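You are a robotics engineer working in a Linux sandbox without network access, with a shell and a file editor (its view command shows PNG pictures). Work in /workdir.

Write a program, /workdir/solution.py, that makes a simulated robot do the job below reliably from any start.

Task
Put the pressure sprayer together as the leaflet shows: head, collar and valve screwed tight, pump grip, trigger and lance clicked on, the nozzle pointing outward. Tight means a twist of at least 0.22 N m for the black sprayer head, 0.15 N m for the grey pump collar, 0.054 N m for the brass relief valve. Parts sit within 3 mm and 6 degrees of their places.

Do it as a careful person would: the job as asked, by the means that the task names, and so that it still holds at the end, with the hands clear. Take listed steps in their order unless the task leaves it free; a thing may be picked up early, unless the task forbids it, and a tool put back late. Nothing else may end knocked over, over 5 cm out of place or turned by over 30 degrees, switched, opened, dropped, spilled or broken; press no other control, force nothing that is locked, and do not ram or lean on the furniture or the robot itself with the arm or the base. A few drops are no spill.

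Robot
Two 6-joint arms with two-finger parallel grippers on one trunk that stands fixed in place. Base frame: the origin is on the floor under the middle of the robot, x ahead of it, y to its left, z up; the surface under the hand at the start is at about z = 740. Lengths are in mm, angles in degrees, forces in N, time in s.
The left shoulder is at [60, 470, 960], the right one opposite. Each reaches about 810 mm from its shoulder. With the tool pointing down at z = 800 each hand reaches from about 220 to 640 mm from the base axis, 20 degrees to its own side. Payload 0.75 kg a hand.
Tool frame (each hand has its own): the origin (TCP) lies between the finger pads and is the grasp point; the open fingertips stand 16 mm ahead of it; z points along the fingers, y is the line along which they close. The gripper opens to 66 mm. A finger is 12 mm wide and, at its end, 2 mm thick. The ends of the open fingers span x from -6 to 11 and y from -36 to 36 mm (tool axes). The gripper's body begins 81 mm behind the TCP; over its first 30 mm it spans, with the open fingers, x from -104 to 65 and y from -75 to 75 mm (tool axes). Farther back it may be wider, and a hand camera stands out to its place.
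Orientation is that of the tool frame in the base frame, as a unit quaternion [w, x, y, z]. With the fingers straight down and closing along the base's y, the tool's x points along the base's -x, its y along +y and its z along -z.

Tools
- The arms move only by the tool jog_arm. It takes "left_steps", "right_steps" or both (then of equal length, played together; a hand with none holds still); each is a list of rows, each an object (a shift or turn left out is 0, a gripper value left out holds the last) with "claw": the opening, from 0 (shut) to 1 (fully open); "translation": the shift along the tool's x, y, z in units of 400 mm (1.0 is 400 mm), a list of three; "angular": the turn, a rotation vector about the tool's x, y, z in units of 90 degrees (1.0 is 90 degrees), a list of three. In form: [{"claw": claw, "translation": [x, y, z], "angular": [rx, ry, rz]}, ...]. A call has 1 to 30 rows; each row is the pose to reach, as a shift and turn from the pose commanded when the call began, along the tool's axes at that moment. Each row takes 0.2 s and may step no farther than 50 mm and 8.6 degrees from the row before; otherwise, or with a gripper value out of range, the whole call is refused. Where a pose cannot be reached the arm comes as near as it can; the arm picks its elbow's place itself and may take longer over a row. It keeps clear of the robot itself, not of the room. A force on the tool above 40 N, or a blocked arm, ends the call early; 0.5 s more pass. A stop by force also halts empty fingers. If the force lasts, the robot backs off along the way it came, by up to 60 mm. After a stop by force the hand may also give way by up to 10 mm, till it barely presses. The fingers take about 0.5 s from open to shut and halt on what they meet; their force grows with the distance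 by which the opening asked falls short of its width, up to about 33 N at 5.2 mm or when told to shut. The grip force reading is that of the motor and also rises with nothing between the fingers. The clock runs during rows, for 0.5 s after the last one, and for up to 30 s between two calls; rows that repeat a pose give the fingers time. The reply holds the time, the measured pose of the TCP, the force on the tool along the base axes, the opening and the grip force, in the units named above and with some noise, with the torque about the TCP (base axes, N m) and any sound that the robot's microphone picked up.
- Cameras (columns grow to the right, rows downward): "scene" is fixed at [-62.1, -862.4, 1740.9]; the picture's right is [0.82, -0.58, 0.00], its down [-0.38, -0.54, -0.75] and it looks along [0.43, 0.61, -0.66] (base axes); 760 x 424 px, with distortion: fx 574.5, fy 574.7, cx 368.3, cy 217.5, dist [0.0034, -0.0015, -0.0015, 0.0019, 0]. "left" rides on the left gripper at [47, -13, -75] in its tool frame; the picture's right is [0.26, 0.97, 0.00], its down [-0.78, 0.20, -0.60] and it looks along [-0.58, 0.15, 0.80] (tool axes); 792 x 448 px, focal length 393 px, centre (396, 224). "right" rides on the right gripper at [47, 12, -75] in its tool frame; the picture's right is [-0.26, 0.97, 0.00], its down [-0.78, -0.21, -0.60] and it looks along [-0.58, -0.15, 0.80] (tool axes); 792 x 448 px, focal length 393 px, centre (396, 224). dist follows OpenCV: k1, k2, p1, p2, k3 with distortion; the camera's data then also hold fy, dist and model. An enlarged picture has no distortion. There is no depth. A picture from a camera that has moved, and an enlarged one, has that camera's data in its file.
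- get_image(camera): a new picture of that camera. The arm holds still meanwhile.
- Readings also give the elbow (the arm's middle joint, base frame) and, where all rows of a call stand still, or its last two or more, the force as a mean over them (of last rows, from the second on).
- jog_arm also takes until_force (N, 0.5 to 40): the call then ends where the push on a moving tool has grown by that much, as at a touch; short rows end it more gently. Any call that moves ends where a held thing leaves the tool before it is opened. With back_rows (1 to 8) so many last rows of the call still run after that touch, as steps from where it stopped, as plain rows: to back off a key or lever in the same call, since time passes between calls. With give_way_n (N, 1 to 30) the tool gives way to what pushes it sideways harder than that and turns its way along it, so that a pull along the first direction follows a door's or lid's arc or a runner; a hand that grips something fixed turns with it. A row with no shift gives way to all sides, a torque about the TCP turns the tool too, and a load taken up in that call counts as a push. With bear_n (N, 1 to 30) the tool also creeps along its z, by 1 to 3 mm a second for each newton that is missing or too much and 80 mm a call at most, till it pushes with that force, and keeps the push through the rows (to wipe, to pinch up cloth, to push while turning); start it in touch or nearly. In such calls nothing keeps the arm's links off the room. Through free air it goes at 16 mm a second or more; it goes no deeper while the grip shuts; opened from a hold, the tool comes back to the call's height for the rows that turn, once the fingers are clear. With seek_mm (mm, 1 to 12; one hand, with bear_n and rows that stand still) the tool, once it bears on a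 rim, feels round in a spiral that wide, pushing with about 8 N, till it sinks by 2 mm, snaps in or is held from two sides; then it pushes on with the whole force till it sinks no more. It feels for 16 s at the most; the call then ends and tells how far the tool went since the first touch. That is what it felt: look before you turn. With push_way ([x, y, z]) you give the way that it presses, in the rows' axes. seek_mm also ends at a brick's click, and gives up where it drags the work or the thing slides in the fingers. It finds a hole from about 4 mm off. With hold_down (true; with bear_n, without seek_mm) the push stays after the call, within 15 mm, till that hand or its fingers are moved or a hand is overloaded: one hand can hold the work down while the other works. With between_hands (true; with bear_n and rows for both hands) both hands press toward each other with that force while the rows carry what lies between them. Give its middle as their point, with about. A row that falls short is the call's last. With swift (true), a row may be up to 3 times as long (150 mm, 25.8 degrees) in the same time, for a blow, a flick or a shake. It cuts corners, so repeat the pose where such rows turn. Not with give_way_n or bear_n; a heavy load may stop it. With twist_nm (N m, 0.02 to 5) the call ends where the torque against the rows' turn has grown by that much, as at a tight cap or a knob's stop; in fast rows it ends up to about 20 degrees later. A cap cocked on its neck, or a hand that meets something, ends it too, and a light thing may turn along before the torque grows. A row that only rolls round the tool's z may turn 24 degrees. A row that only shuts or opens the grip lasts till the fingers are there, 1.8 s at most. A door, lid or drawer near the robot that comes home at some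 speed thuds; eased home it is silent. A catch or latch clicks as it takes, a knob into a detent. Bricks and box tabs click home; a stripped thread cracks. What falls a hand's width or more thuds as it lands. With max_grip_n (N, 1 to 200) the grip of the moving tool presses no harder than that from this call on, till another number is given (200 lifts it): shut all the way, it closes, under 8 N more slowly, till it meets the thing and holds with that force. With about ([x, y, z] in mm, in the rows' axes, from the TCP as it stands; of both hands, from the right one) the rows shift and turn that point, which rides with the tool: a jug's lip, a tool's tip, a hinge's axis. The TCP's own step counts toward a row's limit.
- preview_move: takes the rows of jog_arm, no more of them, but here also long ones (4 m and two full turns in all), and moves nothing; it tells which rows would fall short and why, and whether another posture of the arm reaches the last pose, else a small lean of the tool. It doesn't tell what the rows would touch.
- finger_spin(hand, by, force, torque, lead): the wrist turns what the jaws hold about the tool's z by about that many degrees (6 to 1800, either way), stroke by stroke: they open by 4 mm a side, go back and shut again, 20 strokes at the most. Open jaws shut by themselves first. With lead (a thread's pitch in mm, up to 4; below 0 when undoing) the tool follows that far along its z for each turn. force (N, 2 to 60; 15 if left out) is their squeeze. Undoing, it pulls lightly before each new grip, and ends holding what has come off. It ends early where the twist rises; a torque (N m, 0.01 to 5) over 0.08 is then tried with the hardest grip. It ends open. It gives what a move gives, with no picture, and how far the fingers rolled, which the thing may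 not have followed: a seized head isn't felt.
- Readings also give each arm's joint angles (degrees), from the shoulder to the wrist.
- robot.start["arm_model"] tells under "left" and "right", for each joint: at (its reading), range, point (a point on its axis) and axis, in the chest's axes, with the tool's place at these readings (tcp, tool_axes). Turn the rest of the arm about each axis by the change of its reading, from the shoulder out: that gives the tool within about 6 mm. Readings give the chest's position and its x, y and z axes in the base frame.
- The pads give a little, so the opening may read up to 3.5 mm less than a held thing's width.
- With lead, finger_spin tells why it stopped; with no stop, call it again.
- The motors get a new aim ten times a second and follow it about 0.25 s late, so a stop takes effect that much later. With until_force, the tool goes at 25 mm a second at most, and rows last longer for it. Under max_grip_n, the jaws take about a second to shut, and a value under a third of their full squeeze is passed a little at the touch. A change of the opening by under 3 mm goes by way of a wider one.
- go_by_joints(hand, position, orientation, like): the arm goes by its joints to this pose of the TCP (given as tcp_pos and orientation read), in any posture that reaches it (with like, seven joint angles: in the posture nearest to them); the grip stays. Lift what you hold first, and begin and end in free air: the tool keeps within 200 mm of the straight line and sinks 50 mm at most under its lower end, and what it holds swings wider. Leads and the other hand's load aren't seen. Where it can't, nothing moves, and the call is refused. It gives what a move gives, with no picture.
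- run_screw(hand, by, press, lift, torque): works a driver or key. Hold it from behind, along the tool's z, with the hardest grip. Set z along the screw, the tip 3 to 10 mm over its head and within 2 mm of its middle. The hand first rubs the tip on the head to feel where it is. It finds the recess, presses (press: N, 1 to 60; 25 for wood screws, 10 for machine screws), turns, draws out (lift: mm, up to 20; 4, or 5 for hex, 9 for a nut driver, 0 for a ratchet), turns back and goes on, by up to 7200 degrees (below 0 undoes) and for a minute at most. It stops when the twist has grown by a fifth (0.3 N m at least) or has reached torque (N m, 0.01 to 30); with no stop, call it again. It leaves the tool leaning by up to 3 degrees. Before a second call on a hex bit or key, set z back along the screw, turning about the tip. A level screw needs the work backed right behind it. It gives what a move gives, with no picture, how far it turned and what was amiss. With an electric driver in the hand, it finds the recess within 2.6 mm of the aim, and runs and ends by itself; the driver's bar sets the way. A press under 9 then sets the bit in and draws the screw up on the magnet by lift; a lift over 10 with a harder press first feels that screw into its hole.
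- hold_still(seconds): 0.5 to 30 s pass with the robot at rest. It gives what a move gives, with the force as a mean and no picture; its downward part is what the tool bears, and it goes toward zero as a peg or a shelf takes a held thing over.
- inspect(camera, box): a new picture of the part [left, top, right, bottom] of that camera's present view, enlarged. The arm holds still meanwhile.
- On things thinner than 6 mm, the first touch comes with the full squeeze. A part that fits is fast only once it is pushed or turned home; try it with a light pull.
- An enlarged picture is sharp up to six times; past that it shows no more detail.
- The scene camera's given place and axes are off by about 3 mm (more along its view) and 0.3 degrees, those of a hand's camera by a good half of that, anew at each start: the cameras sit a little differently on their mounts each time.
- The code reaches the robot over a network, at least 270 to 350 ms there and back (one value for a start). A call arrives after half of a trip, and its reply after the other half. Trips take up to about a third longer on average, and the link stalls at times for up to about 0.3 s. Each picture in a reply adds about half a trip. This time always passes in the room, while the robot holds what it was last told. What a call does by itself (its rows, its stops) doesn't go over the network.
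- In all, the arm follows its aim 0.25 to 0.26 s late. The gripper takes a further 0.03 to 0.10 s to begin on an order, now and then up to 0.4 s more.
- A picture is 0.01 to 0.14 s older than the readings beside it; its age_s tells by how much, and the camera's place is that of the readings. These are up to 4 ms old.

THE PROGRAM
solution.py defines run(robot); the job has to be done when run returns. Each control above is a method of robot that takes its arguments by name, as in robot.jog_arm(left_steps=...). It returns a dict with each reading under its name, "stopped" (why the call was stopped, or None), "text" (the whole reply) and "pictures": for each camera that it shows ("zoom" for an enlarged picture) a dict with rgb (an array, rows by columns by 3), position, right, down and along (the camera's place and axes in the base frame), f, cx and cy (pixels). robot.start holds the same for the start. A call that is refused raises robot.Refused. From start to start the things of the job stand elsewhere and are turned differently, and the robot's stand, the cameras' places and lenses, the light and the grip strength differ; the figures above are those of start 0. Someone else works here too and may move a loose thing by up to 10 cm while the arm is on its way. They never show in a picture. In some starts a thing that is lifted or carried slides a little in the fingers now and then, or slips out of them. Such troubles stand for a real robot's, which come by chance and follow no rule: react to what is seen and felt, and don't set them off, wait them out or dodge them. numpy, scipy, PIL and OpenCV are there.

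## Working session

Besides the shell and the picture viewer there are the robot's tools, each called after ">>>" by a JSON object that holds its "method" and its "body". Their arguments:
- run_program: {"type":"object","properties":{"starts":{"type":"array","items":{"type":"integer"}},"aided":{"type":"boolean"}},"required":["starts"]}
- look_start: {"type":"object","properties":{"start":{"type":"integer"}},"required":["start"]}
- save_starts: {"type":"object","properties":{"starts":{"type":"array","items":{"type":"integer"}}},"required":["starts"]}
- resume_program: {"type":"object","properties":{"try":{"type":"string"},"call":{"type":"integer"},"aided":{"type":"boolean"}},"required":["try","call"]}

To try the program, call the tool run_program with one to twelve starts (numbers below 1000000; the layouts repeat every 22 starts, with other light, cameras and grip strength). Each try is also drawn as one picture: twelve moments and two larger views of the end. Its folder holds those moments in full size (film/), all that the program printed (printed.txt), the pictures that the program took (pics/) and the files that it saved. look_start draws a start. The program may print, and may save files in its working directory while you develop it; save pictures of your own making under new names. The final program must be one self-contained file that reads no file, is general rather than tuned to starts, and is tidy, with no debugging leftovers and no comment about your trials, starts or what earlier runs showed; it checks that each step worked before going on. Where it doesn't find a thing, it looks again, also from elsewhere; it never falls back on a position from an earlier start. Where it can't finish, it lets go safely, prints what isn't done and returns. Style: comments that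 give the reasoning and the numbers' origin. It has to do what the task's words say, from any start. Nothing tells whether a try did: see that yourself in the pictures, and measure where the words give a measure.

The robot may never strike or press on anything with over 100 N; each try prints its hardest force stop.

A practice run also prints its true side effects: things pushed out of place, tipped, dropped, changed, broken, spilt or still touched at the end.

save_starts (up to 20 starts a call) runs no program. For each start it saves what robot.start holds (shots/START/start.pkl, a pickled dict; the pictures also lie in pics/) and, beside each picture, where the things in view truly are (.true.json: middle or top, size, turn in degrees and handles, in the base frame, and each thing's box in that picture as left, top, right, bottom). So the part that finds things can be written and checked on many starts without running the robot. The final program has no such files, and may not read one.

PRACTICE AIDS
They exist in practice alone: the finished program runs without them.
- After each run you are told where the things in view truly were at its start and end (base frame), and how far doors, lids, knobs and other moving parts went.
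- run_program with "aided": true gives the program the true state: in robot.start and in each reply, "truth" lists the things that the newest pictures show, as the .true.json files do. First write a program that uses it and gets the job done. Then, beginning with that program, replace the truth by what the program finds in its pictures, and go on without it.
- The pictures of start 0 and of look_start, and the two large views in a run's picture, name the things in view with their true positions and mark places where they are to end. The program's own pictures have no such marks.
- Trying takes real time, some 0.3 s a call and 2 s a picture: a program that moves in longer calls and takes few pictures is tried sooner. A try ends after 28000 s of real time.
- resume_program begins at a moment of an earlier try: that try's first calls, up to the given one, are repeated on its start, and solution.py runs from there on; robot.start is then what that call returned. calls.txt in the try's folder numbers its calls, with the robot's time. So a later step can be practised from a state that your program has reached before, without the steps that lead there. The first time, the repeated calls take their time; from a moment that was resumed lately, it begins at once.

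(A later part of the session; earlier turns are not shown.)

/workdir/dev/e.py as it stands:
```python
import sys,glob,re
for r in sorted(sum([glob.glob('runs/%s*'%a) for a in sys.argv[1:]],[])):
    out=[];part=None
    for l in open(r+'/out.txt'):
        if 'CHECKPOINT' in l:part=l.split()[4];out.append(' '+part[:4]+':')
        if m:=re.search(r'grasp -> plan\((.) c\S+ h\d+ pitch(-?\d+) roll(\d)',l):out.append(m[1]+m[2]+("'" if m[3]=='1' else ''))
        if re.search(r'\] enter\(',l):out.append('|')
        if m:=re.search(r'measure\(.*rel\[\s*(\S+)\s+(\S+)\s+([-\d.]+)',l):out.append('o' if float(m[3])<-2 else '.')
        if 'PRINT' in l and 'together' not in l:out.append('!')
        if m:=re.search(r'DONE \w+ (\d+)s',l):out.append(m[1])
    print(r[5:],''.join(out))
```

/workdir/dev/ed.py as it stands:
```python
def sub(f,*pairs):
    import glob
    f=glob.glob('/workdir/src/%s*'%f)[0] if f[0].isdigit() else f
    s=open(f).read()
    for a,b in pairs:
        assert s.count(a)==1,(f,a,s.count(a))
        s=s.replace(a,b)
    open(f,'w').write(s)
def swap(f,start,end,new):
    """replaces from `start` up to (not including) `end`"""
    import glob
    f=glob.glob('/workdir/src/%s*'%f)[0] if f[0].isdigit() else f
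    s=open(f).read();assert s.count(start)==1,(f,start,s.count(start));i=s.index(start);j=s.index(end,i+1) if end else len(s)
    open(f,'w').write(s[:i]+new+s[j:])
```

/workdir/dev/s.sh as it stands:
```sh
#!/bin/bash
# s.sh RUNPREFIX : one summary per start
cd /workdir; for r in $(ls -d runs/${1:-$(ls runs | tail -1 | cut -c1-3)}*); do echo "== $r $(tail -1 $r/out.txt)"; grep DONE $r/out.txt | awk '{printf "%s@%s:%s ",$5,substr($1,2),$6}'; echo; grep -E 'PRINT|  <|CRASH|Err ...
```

>>> {"method": "run_program", "body": {"starts": [66,67,68,69,70,71,73,76,83,84,86,87], "aided": true}}

```text
start 66: the program ran to its end; ended at 1629 s after 991 calls; force stops 0; side effects: none; picture: runs/038_start66/film.png
truly, at the start (base frame, mm): teal sprayer flask middle [446.0, 37.0, 824.0], turned -162.0 degrees; white strainer tube middle [355.0, -130.0, 759.0], turned 61.0 degrees; red neck seal middle [471.0, 232.0, 759.0], turned -90.0 degrees; brass pump barrel middle [686.0, 148.0, 808.0], turned -175.0 degrees; piston rod middle [474.0, -128.0, 820.0], turned -90.0 degrees; black sprayer head middle [527.0, 416.0, 780.0], turned 173.0 degrees; grey pump collar middle [672.0, -152.0, 758.0], turned -77.0 degrees; yellow pump grip middle [541.0, -71.0, 764.0], turned 121.0 degrees; brass relief valve middle [519.0, -231.0, 761.0], turned 78.0 degrees; red thumb trigger middle [418.0, -300.0, 760.0], turned -129.0 degrees; brass spray lance middle [585.0, -322.0, 789.0], turned -90.0 degrees; sprayer kit board middle [563.0, 3.0, 776.0], turned -90.0 degrees
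truly, at the end (base frame, mm): teal sprayer flask middle [317.0, 31.0, 815.0], turned -106.0 degrees; white strainer tube middle [317.0, 32.0, 853.0], turned -17.0 degrees; red neck seal middle [317.0, 31.0, 895.0], turned -48.0 degrees; brass pump barrel middle [317.0, 32.0, 882.0], turned -101.0 degrees; piston rod middle [317.0, 32.0, 898.0], turned 12.0 degrees; black sprayer head middle [308.0, 47.0, 907.0], turned -59.0 degrees; grey pump collar middle [317.0, 31.0, 937.0], turned -118.0 degrees; yellow pump grip middle [317.0, 32.0, 970.0], turned -89.0 degrees; brass relief valve middle [297.0, 66.0, 925.0], turned -42.0 degrees; red thumb trigger middle [281.0, 91.0, 924.0], turned 82.0 degrees; brass spray lance middle [350.0, -26.0, 945.0], turned -61.0 degrees

start 67: the program ran to its end; ended at 1665 s after 1001 calls; force stops 0; side effects: none; picture: runs/038_start67/film.png
truly, at the start (base frame, mm): teal sprayer flask middle [486.0, 43.0, 824.0], turned -66.0 degrees; white strainer tube middle [512.0, 429.0, 797.0], turned 64.0 degrees; red neck seal middle [470.0, 270.0, 759.0], turned -90.0 degrees; brass pump barrel middle [590.0, 378.0, 808.0], turned 150.0 degrees; piston rod middle [470.0, -90.0, 820.0], turned -90.0 degrees; black sprayer head middle [617.0, 183.0, 780.0], turned 157.0 degrees; grey pump collar middle [386.0, 162.0, 754.0], turned 158.0 degrees; yellow pump grip middle [309.0, -132.0, 755.0], turned -14.0 degrees; brass relief valve middle [478.0, -359.0, 761.0], turned -57.0 degrees; red thumb trigger middle [657.0, -86.0, 760.0], turned -86.0 degrees; brass spray lance middle [580.0, -285.0, 789.0], turned -90.0 degrees; sprayer kit board middle [560.0, 40.0, 776.0], turned -90.0 degrees
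truly, at the end (base frame, mm): teal sprayer flask middle [294.0, 21.0, 815.0], turned -162.0 degrees; piston rod middle [294.0, 21.0, 898.0], turned 42.0 degrees; black sprayer head middle [295.0, 39.0, 907.0], turned -93.0 degrees; grey pump collar middle [294.0, 21.0, 937.0], turned -35.0 degrees; yellow pump grip middle [294.0, 21.0, 969.0], turned 72.0 degrees; red thumb trigger middle [298.0, 91.0, 924.0], turned 152.0 degrees; brass spray lance middle [290.0, -45.0, 945.0], turned -93.0 degrees

start 68: the program ran to its end; ended at 536 s after 368 calls; force stops 4, the hardest at 42 N; side effects: sp seal is still touched; picture: runs/038_start68/film.png
truly, at the start (base frame, mm): teal sprayer flask middle [469.0, -71.0, 824.0], turned -17.0 degrees; white strainer tube middle [461.0, 357.0, 797.0], turned 133.0 degrees; red neck seal middle [470.0, 170.0, 759.0], turned -90.0 degrees; brass pump barrel middle [675.0, 143.0, 808.0], turned -137.0 degrees; piston rod middle [470.0, -190.0, 820.0], turned -90.0 degrees; black sprayer head middle [637.0, -30.0, 780.0], turned 22.0 degrees; grey pump collar middle [544.0, -200.0, 758.0], turned 161.0 degrees; yellow pump grip middle [493.0, -331.0, 764.0], turned 78.0 degrees; brass relief valve middle [377.0, -14.0, 752.0], turned 40.0 degrees; red thumb trigger middle [516.0, -407.0, 760.0], turned 115.0 degrees; brass spray lance middle [580.0, -385.0, 789.0], turned -90.0 degrees; sprayer kit board middle [560.0, -60.0, 776.0], turned -90.0 degrees
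truly, at the end (base frame, mm): teal sprayer flask middle [302.0, 90.0, 815.0], turned 29.0 degrees; white strainer tube middle [302.0, 90.0, 853.0], turned 28.0 degrees; red neck seal middle [300.0, 587.0, 1048.0], turned 34.0 degrees; brass pump barrel middle [673.0, 143.0, 808.0], turned -137.0 degrees; piston rod middle [469.0, -190.0, 820.0], turned -90.0 degrees; black sprayer head middle [635.0, -29.0, 780.0], turned 23.0 degrees; yellow pump grip middle [492.0, -331.0, 764.0], turned 78.0 degrees; red thumb trigger middle [516.0, -407.0, 760.0], turned 116.0 degrees; brass spray lance middle [579.0, -385.0, 789.0], turned -90.0 degrees

start 69: the program ran to its end; ended at 1745 s after 1035 calls; force stops 0; side effects: none; picture: runs/038_start69/film.png
truly, at the start (base frame, mm): teal sprayer flask middle [575.0, -30.0, 824.0], turned -136.0 degrees; white strainer tube middle [679.0, 234.0, 797.0], turned 151.0 degrees; red neck seal middle [470.0, 170.0, 759.0], turned -90.0 degrees; brass pump barrel middle [539.0, 304.0, 808.0], turned 132.0 degrees; piston rod middle [470.0, -190.0, 820.0], turned -90.0 degrees; black sprayer head middle [575.0, 126.0, 780.0], turned -4.0 degrees; grey pump collar middle [417.0, -103.0, 758.0], turned 29.0 degrees; yellow pump grip middle [492.0, -332.0, 764.0], turned -9.0 degrees; brass relief valve middle [667.0, -135.0, 761.0], turned -141.0 degrees; red thumb trigger middle [574.0, -463.0, 760.0], turned -177.0 degrees; brass spray lance middle [580.0, -385.0, 789.0], turned -90.0 degrees; sprayer kit board middle [560.0, -60.0, 776.0], turned -90.0 degrees
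truly, at the end (base frame, mm): teal sprayer flask middle [311.0, -50.0, 815.0], turned 84.0 degrees; white strainer tube middle [311.0, -50.0, 853.0], turned -20.0 degrees; red neck seal middle [311.0, -50.0, 895.0], turned 180.0 degrees; brass pump barrel middle [310.0, -50.0, 882.0], turned 8.0 degrees; piston rod middle [310.0, -50.0, 898.0], turned -124.0 degrees; black sprayer head middle [293.0, -50.0, 907.0], turned 1.0 degrees; grey pump collar middle [311.0, -50.0, 937.0], turned 46.0 degrees; yellow pump grip middle [310.0, -50.0, 970.0], turned 23.0 degrees; brass relief valve middle [271.0, -51.0, 925.0], turned -155.0 degrees; red thumb trigger middle [241.0, -51.0, 924.0], turned 138.0 degrees; brass spray lance middle [377.0, -50.0, 945.0], turned 0.0 degrees

start 70: the program ran to its end; ended at 1158 s after 669 calls; force stops 1, the hardest at 41 N; side effects: sp valve is still touched; picture: runs/038_start70/film.png
truly, at the start (base frame, mm): teal sprayer flask middle [498.0, 153.0, 824.0], turned 62.0 degrees; white strainer tube middle [314.0, 152.0, 788.0], turned -94.0 degrees; red neck seal middle [470.0, 270.0, 759.0], turned -90.0 degrees; brass pump barrel middle [526.0, 403.0, 808.0], turned -56.0 degrees; piston rod middle [470.0, -90.0, 820.0], turned -90.0 degrees; black sprayer head middle [613.0, 1.0, 780.0], turned 144.0 degrees; grey pump collar middle [396.0, -318.0, 756.0], turned 64.0 degrees; yellow pump grip middle [644.0, -242.0, 764.0], turned -109.0 degrees; brass relief valve middle [417.0, -144.0, 761.0], turned 24.0 degrees; red thumb trigger middle [480.0, -311.0, 760.0], turned 166.0 degrees; brass spray lance middle [580.0, -285.0, 789.0], turned -90.0 degrees; sprayer kit board middle [560.0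, 40.0, 776.0], turned -90.0 degrees
truly, at the end (base frame, mm): teal sprayer flask middle [338.0, -21.0, 783.0], turned 178.0 degrees; black sprayer head middle [312.0, -109.0, 765.0], turned -7.0 degrees; grey pump collar middle [326.0, -141.0, 764.0], turned 165.0 degrees; yellow pump grip middle [323.0, -173.0, 760.0], turned -4.0 degrees; brass relief valve middle [291.0, -597.0, 1052.0], turned -97.0 degrees; red thumb trigger middle [480.0, -311.0, 760.0], turned 166.0 degrees; brass spray lance middle [580.0, -285.0, 789.0], turned -90.0 degrees

start 71: the program ran to its end; ended at 892 s after 453 calls; force stops 1, the hardest at 40 N; side effects: none; picture: runs/038_start71/film.png
truly, at the start (base frame, mm): teal sprayer flask middle [575.0, -55.0, 824.0], turned 175.0 degrees; white strainer tube middle [632.0, 371.0, 797.0], turned 136.0 degrees; red neck seal middle [520.0, 220.0, 759.0], turned -90.0 degrees; brass pump barrel middle [594.0, 207.0, 808.0], turned -24.0 degrees; piston rod middle [520.0, -140.0, 820.0], turned -90.0 degrees; black sprayer head middle [627.0, 89.0, 780.0], turned 177.0 degrees; grey pump collar middle [424.0, -32.0, 749.0], turned 141.0 degrees; yellow pump grip middle [335.0, -186.0, 755.0], turned 77.0 degrees; brass relief valve middle [458.0, 92.0, 761.0], turned 65.0 degrees; red thumb trigger middle [683.0, -253.0, 760.0], turned -5.0 degrees; brass spray lance middle [630.0, -335.0, 789.0], turned -90.0 degrees; sprayer kit board middle [610.0, -10.0, 776.0], turned -90.0 degrees
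truly, at the end (base frame, mm): teal sprayer flask middle [316.0, 70.0, 815.0], turned -112.0 degrees; brass pump barrel middle [594.0, 207.0, 808.0], turned -24.0 degrees; piston rod middle [520.0, -140.0, 820.0], turned -90.0 degrees; black sprayer head middle [332.0, 62.0, 917.0], turned 150.0 degrees; grey pump collar middle [424.0, -32.0, 749.0], turned 141.0 degrees; yellow pump grip middle [335.0, -186.0, 755.0], turned 77.0 degrees; brass relief valve middle [458.0, 92.0, 761.0], turned 65.0 degrees; red thumb trigger middle [683.0, -253.0, 760.0], turned -5.0 degrees; brass spray lance middle [630.0, -335.0, 789.0], turned -90.0 degrees

start 73: the program ran to its end; ended at 1908 s after 1081 calls; force stops 0; side effects: none; picture: runs/038_start73/film.png
truly, at the start (base frame, mm): teal sprayer flask middle [456.0, 69.0, 824.0], turned 70.0 degrees; white strainer tube middle [431.0, 409.0, 797.0], turned 111.0 degrees; red neck seal middle [452.0, 260.0, 759.0], turned -88.0 degrees; brass pump barrel middle [534.0, 430.0, 808.0], turned 94.0 degrees; piston rod middle [462.0, -100.0, 820.0], turned -88.0 degrees; black sprayer head middle [628.0, 132.0, 780.0], turned 178.0 degrees; grey pump collar middle [429.0, -40.0, 758.0], turned -92.0 degrees; yellow pump grip middle [672.0, -76.0, 764.0], turned -59.0 degrees; brass relief valve middle [609.0, -241.0, 761.0], turned 179.0 degrees; red thumb trigger middle [617.0, -110.0, 760.0], turned -43.0 degrees; brass spray lance middle [577.0, -292.0, 789.0], turned -88.0 degrees; sprayer kit board middle [548.0, 33.0, 776.0], turned -88.0 degrees
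truly, at the end (base frame, mm): teal sprayer flask middle [318.0, 123.0, 815.0], turned -5.0 degrees; piston rod middle [318.0, 123.0, 898.0], turned 38.0 degrees; black sprayer head middle [321.0, 140.0, 907.0], turned -100.0 degrees; grey pump collar middle [318.0, 123.0, 937.0], turned 19.0 degrees; yellow pump grip middle [318.0, 123.0, 969.0], turned -169.0 degrees; brass relief valve middle [325.0, 162.0, 925.0], turned -88.0 degrees; red thumb trigger middle [330.0, 192.0, 924.0], turned -174.0 degrees; brass spray lance middle [306.0, 58.0, 945.0], turned -100.0 degrees

start 76: the program ran to its end; ended at 1645 s after 1011 calls; force stops 1, the hardest at 40 N; side effects: none; picture: runs/038_start76/film.png
truly, at the start (base frame, mm): teal sprayer flask middle [364.0, -94.0, 820.0], turned 99.0 degrees; white strainer tube middle [541.0, 410.0, 797.0], turned -59.0 degrees; red neck seal middle [470.0, 270.0, 759.0], turned -90.0 degrees; brass pump barrel middle [533.0, 199.0, 808.0], turned -175.0 degrees; piston rod middle [470.0, -90.0, 820.0], turned -90.0 degrees; black sprayer head middle [382.0, 358.0, 778.0], turned 20.0 degrees; grey pump collar middle [375.0, -258.0, 749.0], turned -149.0 degrees; yellow pump grip middle [642.0, -87.0, 764.0], turned -44.0 degrees; brass relief valve middle [532.0, -274.0, 761.0], turned -24.0 degrees; red thumb trigger middle [473.0, 48.0, 760.0], turned -53.0 degrees; brass spray lance middle [580.0, -285.0, 789.0], turned -90.0 degrees; sprayer kit board middle [560.0, 40.0, 776.0], turned -90.0 degrees
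truly, at the end (base frame, mm): teal sprayer flask middle [301.0, -17.0, 815.0], turned 46.0 degrees; white strainer tube middle [300.0, -17.0, 853.0], turned 106.0 degrees; red neck seal middle [300.0, -17.0, 895.0], turned -24.0 degrees; brass pump barrel middle [301.0, -17.0, 882.0], turned 151.0 degrees; piston rod middle [302.0, -17.0, 898.0], turned -151.0 degrees; black sprayer head middle [318.0, -22.0, 907.0], turned 165.0 degrees; grey pump collar middle [301.0, -17.0, 937.0], turned 51.0 degrees; yellow pump grip middle [302.0, -17.0, 970.0], turned -26.0 degrees; brass relief valve middle [340.0, -28.0, 925.0], turned 127.0 degrees; red thumb trigger middle [368.0, -35.0, 924.0], turned -75.0 degrees; brass spray lance middle [237.0, -1.0, 945.0], turned 166.0 degrees

start 83: the program ran to its end; ended at 1757 s after 1000 calls; force stops 3, the hardest at 40 N; side effects: sp lance is still touched; picture: runs/038_start83/film.png
truly, at the start (base frame, mm): teal sprayer flask middle [421.0, 78.0, 821.0], turned -87.0 degrees; white strainer tube middle [692.0, 52.0, 797.0], turned -122.0 degrees; red neck seal middle [520.0, 320.0, 759.0], turned -90.0 degrees; brass pump barrel middle [480.0, 168.0, 808.0], turned 105.0 degrees; piston rod middle [520.0, -40.0, 820.0], turned -90.0 degrees; black sprayer head middle [699.0, 334.0, 780.0], turned -143.0 degrees; grey pump collar middle [459.0, -281.0, 758.0], turned -166.0 degrees; yellow pump grip middle [427.0, -85.0, 759.0], turned 91.0 degrees; brass relief valve middle [432.0, -22.0, 752.0], turned -100.0 degrees; red thumb trigger middle [472.0, -141.0, 760.0], turned -6.0 degrees; brass spray lance middle [630.0, -235.0, 789.0], turned -90.0 degrees; sprayer kit board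 middle [610.0, 90.0, 776.0], turned -90.0 degrees
truly, at the end (base frame, mm): teal sprayer flask middle [233.0, 198.0, 815.0], turned -130.0 degrees; piston rod middle [233.0, 199.0, 898.0], turned 7.0 degrees; black sprayer head middle [222.0, 212.0, 907.0], turned -53.0 degrees; grey pump collar middle [233.0, 198.0, 937.0], turned -144.0 degrees; yellow pump grip middle [233.0, 199.0, 969.0], turned 88.0 degrees; brass relief valve middle [209.0, 230.0, 925.0], turned 161.0 degrees; red thumb trigger middle [191.0, 254.0, 924.0], turned -133.0 degrees; brass spray lance middle [289.0, -566.0, 1054.0], turned 71.0 degrees

start 84: the program ran to its end; ended at 1694 s after 956 calls; force stops 0; side effects: none; picture: runs/038_start84/film.png
truly, at the start (base frame, mm): teal sprayer flask middle [520.0, 57.0, 824.0], turned 7.0 degrees; white strainer tube middle [417.0, 349.0, 797.0], turned 7.0 degrees; red neck seal middle [472.0, 203.0, 759.0], turned -91.0 degrees; brass pump barrel middle [653.0, 38.0, 808.0], turned -47.0 degrees; piston rod middle [467.0, -157.0, 820.0], turned -91.0 degrees; black sprayer head middle [707.0, 192.0, 780.0], turned 157.0 degrees; grey pump collar middle [390.0, -61.0, 755.0], turned 99.0 degrees; yellow pump grip middle [677.0, -139.0, 764.0], turned -66.0 degrees; brass relief valve middle [408.0, -184.0, 761.0], turned 119.0 degrees; red thumb trigger middle [665.0, -363.0, 760.0], turned -112.0 degrees; brass spray lance middle [575.0, -353.0, 789.0], turned -91.0 degrees; sprayer kit board middle [559.0, -28.0, 776.0], turned -91.0 degrees
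truly, at the end (base frame, mm): teal sprayer flask middle [287.0, 33.0, 815.0], turned 21.0 degrees; white strainer tube middle [288.0, 33.0, 853.0], turned -130.0 degrees; red neck seal middle [287.0, 33.0, 895.0], turned -109.0 degrees; brass pump barrel middle [288.0, 34.0, 882.0], turned 7.0 degrees; piston rod middle [288.0, 34.0, 898.0], turned -78.0 degrees; black sprayer head middle [286.0, 51.0, 907.0], turned -87.0 degrees; grey pump collar middle [287.0, 33.0, 937.0], turned -178.0 degrees; yellow pump grip middle [288.0, 34.0, 969.0], turned 22.0 degrees; red thumb trigger middle [283.0, 103.0, 924.0], turned 101.0 degrees; brass spray lance middle [291.0, -33.0, 945.0], turned -88.0 degrees

start 86: the program ran to its end; ended at 1664 s after 985 calls; force stops 0; side effects: none; picture: runs/038_start86/film.png
truly, at the start (base frame, mm): teal sprayer flask middle [380.0, -8.0, 822.0], turned 11.0 degrees; white strainer tube middle [680.0, 61.0, 797.0], turned 165.0 degrees; red neck seal middle [467.0, 240.0, 759.0], turned -90.0 degrees; brass pump barrel middle [452.0, 325.0, 808.0], turned 25.0 degrees; piston rod middle [468.0, -120.0, 820.0], turned -90.0 degrees; black sprayer head middle [608.0, 368.0, 780.0], turned -105.0 degrees; grey pump collar middle [520.0, -290.0, 758.0], turned -151.0 degrees; yellow pump grip middle [531.0, -181.0, 764.0], turned -96.0 degrees; brass relief valve middle [431.0, 92.0, 761.0], turned -171.0 degrees; red thumb trigger middle [612.0, -32.0, 760.0], turned -104.0 degrees; brass spray lance middle [578.0, -315.0, 789.0], turned -90.0 degrees; sprayer kit board middle [558.0, 10.0, 776.0], turned -90.0 degrees
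truly, at the end (base frame, mm): teal sprayer flask middle [287.0, -26.0, 815.0], turned -130.0 degrees; white strainer tube middle [287.0, -27.0, 853.0], turned 79.0 degrees; red neck seal middle [287.0, -26.0, 895.0], turned 61.0 degrees; brass pump barrel middle [287.0, -26.0, 882.0], turned -37.0 degrees; piston rod middle [287.0, -25.0, 898.0], turned -156.0 degrees; black sprayer head middle [278.0, -10.0, 907.0], turned -61.0 degrees; grey pump collar middle [287.0, -26.0, 937.0], turned 33.0 degrees; yellow pump grip middle [287.0, -25.0, 970.0], turned -56.0 degrees; brass relief valve middle [267.0, 9.0, 925.0], turned -158.0 degrees; red thumb trigger middle [253.0, 35.0, 925.0], turned -105.0 degrees; brass spray lance middle [318.0, -84.0, 945.0], turned -63.0 degrees

start 87: the program ran to its end; ended at 1602 s after 933 calls; force stops 0; side effects: none; picture: runs/038_start87/film.png
truly, at the start (base frame, mm): teal sprayer flask middle [633.0, 311.0, 824.0], turned 101.0 degrees; white strainer tube middle [471.0, 352.0, 797.0], turned -31.0 degrees; red neck seal middle [520.0, 270.0, 759.0], turned -90.0 degrees; brass pump barrel middle [493.0, 446.0, 808.0], turned -48.0 degrees; piston rod middle [520.0, -90.0, 820.0], turned -90.0 degrees; black sprayer head middle [703.0, 95.0, 780.0], turned -122.0 degrees; grey pump collar middle [440.0, -151.0, 755.0], turned -176.0 degrees; yellow pump grip middle [467.0, -40.0, 764.0], turned -24.0 degrees; brass relief valve middle [481.0, 93.0, 761.0], turned 67.0 degrees; red thumb trigger middle [714.0, -306.0, 760.0], turned -32.0 degrees; brass spray lance middle [630.0, -285.0, 789.0], turned -90.0 degrees; sprayer kit board middle [610.0, 40.0, 776.0], turned -90.0 degrees
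truly, at the end (base frame, mm): teal sprayer flask middle [312.0, 60.0, 815.0], turned -124.0 degrees; white strainer tube middle [312.0, 60.0, 853.0], turned 14.0 degrees; red neck seal middle [312.0, 60.0, 895.0], turned 58.0 degrees; black sprayer head middle [319.0, 76.0, 907.0], turned -114.0 degrees; grey pump collar middle [312.0, 60.0, 937.0], turned -119.0 degrees; yellow pump grip middle [312.0, 59.0, 970.0], turned -21.0 degrees; brass relief valve middle [328.0, 96.0, 925.0], turned 25.0 degrees; red thumb trigger middle [714.0, -306.0, 760.0], turned -32.0 degrees; brass spray lance middle [630.0, -285.0, 789.0], turned -90.0 degrees
```

```bash
cd /workdir; sort -k2 -n /tmp/mem.txt | tail -1; ./py dev/e.py 038; dev/s.sh 038 5 | grep -v '^flask@'
```

```text
038_start66  flas:l60'69 stra:r35'|.o72 seal:l90......o86 head:l80|.o|.o230 barr:l50|.o55 rod:r60|.o64 coll:r50|.o|.o171 grip:r70|.o67 valv:r70|.o476 trig:r80|...o66 lanc:r70|.o168
038_start67  flas:l60'68 stra:l70'|.o59 seal:l90....78 head:l80|.o|......oo278 barr:l60'|..oo88 rod:r60|.o81 coll:l80|.o|...o270 grip:r70|.o69 valv:r70|.o342 trig:r50|.o59 lanc:r70|...o169
038_start68  flas:r6069 stra:l70'|.o64 seal:l90....!...!!...!!....!!
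038_start69  flas:r6072 stra:l60|.o68 seal:l90...69 head:l70|.o|.o232 barr:l60|.o60 rod:r60'!!!!!|...o207 coll:r80|.o|.........o281 grip:r80|.o90 valv:r60|.o!427 trig:r80|.o62 lanc:r70|.o65
038_start70  flas:l60'92 stra:l70'|.o50 seal:l90...69 head:l50|.....o|.o262 barr:l60|.o54 rod:r60|.o81 coll:r70|.o|.....o206 grip:r70|.o56 valv:!r20'!
038_start71  flas:r6071 stra:l70'|.o61 seal:l80...!l90!!176 head:l60|...........o|..oo!!!
038_start73  flas:l60'70 stra:l70'|.o52 seal:l90...!!170 head:l70|.o|.o233 barr:l60'|.o56 rod:r60|.o92 coll:l70|.o|.o192 grip:r45|.o69 valv:!r70!l70|.o622 trig:r70|.o109 lanc:r70|.o136
038_start76  flas:r60'72 stra:l70|.o66 seal:l90....!.....!r90!212 head:l80|...o|.o237 barr:l60|.o70 rod:r60|.o66 coll:r80|.o|....oo228 grip:r50|.o50 valv:r70|.o381 trig:l60|.o76 lanc:r70|.o83
038_start83  flas:l60'71 stra:l30'!|.o97 seal:l90...89 head:l70|.o|...o265 barr:l60'|.o72 rod:l60|.o57 coll:r50|.o|.o199 grip:r45|.o62 valv:r50|...o365 trig:r60|.o72 lanc:r60!!r20'!!!!!
038_start84  flas:l60'75 stra:l70'|oo80 seal:l90...56 head:l60|...o|.o210 barr:l40'|.o59 rod:r60|.o65 coll:r70|...o|.o206 grip:r50|.o84 valv:r70|.o447 trig:r80|.o59 lanc:!r70|.......o241
038_start86  flas:r60'71 stra:l40'|.o72 seal:l90.......!r90.....218 head:l80|.......o|.o278 barr:l60|.o71 rod:r60|.o66 coll:r80|.o|.o175 grip:r80|.o54 valv:l70|.o402 trig:r50|.o78 lanc:r70|.o73
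038_start87  flas:l60'77 stra:l70'|.o58 seal:l90...62 head:l35'|.o|...o291 barr:l60'|.o61 rod:r50|.o79 coll:r70|.o|...........o324 grip:r60|.o64 valv:l70|.o349 trig:!!!!!!!
== runs/038_start66 [991 p2279 1628s] END cpu 157
984 PRINT The sprayer is put together.
== runs/038_start67 [1001 p2360 1665s] END cpu 160
995 PRINT The sprayer is put together.
== runs/038_start68 [368 p1146 536s] END cpu 67
173 < jog_arm stopped in row 3 (left hand): the force on the tool passed its limit at 41 N (the readings are from after the stop); the commanded pose is now the measured 
173 PRINT seal: the left arm was stopped in row 3 (left hand): the force on the tool passed its limit at 41 N (the readings are from after the stop); the commanded pose i
230 < jog_arm stopped in row 2 (left hand): the force on the tool passed its limit at 40 N (the readings are from after the stop); the commanded pose is now the measured 
230 PRINT seal: the left arm was stopped in row 2 (left hand): the force on the tool passed its limit at 40 N (the readings are from after the stop); the commanded pose i
240 PRINT seal: there is no place to put the seal down
== runs/038_start69 [1035 p2407 1745s] END cpu 135
356 PRINT rod: the rod is not to be seen in the fingers
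366 PRINT rod: the rod is not to be seen in the fingers
377 PRINT rod: the rod is not to be seen in the fingers
387 PRINT rod: the rod is not to be seen in the fingers
398 PRINT rod: the rod is not to be seen in the fingers
== runs/038_start70 [669 p1893 1158s] END cpu 185
618 < jog_arm stopped in row 17 (right hand): the held thing left the tool; the commanded pose is now the measured one heard: thud | stopped in row 17 (right hand): the h
618 PRINT valve: the right arm was stopped in row 17 (right hand): the held thing left the tool; the commanded pose is now the measured one
658 PRINT Stopped, because the sprayer lies on its side. Not done: valve, trigger, lance.
667 < jog_arm stopped in row 3 (right hand): the force on the tool passed its limit at 41 N (the readings are from after the stop); the commanded pose is now the measured
== runs/038_start71 [453 p1568 892s] END cpu 238
151 PRINT seal: the seal is not home
178 < jog_arm stopped in row 9 (left hand): the held thing left the tool; the commanded pose is now the measured one stopped in row 9 (left hand): the held thing left the
178 PRINT seal: the left arm was stopped in row 9 (left hand): the held thing left the tool; the commanded pose is now the measured one
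200 PRINT seal: the fingers shut to 8 mm on the seal, not to 4
371 < jog_arm stopped in row 2 (left hand): the force on the tool passed its limit at 40 N (the readings are from after the stop); the commanded pose is now the measured 
== runs/038_start73 [1081 p2601 1908s] END cpu 207
168 PRINT seal: the seal is not seen in its place
200 PRINT seal: the fingers shut to 7 mm on the seal, not to 4
644 < jog_arm stopped in row 11 (right hand): the held thing left the tool; the commanded pose is now the measured one stopped in row 11 (right hand): the held thing left
644 PRINT valve: the right arm was stopped in row 11 (right hand): the held thing left the tool; the commanded pose is now the measured one
686 PRINT valve: the sprayer is not where it stood
== runs/038_start76 [1011 p2283 1645s] END cpu 142
189 < jog_arm stopped in row 2 (left hand): the force on the tool passed its limit at 40 N (the readings are from after the stop); the commanded pose is now the measured 
189 PRINT seal: the left arm was stopped in row 2 (left hand): the force on the tool passed its limit at 40 N (the readings are from after the stop); the commanded pose i
234 PRINT seal: the seal is not seen in its place
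262 < jog_arm stopped in row 4 (right hand): the held thing left the tool; the commanded pose is now the measured one stopped in row 4 (right hand): the held thing left t
262 PRINT seal: the right arm was stopped in row 4 (right hand): the held thing left the tool; the commanded pose is now the measured one
== runs/038_start83 [1000 p2476 1757s] END cpu 188
102 PRINT strainer: the sprayer is not where it stood
885 < jog_arm stopped in row 4 (right hand): the force on the tool passed its limit at 40 N (the readings are from after the stop); the commanded pose is now the measured
885 PRINT lance: the right arm was stopped in row 4 (right hand): the force on the tool passed its limit at 40 N (the readings are from after the stop); the commanded pos
896 < jog_arm stopped in row 7 (right hand): the force on the tool passed its limit at 40 N (the readings are from after the stop); the commanded pose is now the measured
896 PRINT lance: the right arm was stopped in row 7 (right hand): the force on the tool passed its limit at 40 N (the readings are from after the stop); the commanded pos
== runs/038_start84 [956 p2344 1694s] END cpu 197
830 PRINT lance: there is no free way for the left arm
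949 PRINT The sprayer is put together.
== runs/038_start86 [985 p2384 1664s] END cpu 132
192 PRINT seal: the seal is not seen in its place
927 < jog_arm heard: pop
979 PRINT The sprayer is put together.
== runs/038_start87 [933 p2255 1602s] END cpu 166
874 PRINT trigger: no grasp reaches the trigger where it lies
885 PRINT trigger: no grasp reaches the trigger where it lies
896 PRINT trigger: no grasp reaches the trigger where it lies
907 PRINT trigger: no grasp reaches the trigger where it lies
918 PRINT trigger: no grasp reaches the trigger where it liessort: cannot read: /tmp/mem.txt: No such file or directory
```

```bash
cd /workdir && wc -l src/*.py && ls runs | tail -20 && df -h /workdir | tail -1
```

```text
   139 src/10_geometry.py
   200 src/20_solids.py
   109 src/25_parts.py
   270 src/30_arm.py
   240 src/40_camera.py
   148 src/50_fitting.py
   199 src/55_finding.py
   184 src/60_pilot.py
   126 src/65_grasps.py
   138 src/70_eyes.py
   126 src/75_hands.py
   152 src/80_sprayer.py
   217 src/85_screwing.py
   293 src/90_job.py
  2541 total
035_start23
036_start23
037_start44
037_start46
037_start50
037_start52
037_start53
037_start61
038_start66
038_start67
038_start68
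038_start69
038_start70
038_start71
038_start73
038_start76
038_start83
038_start84
038_start86
038_start87
/dev/vda        252G  4.6G   77G   6% /
```

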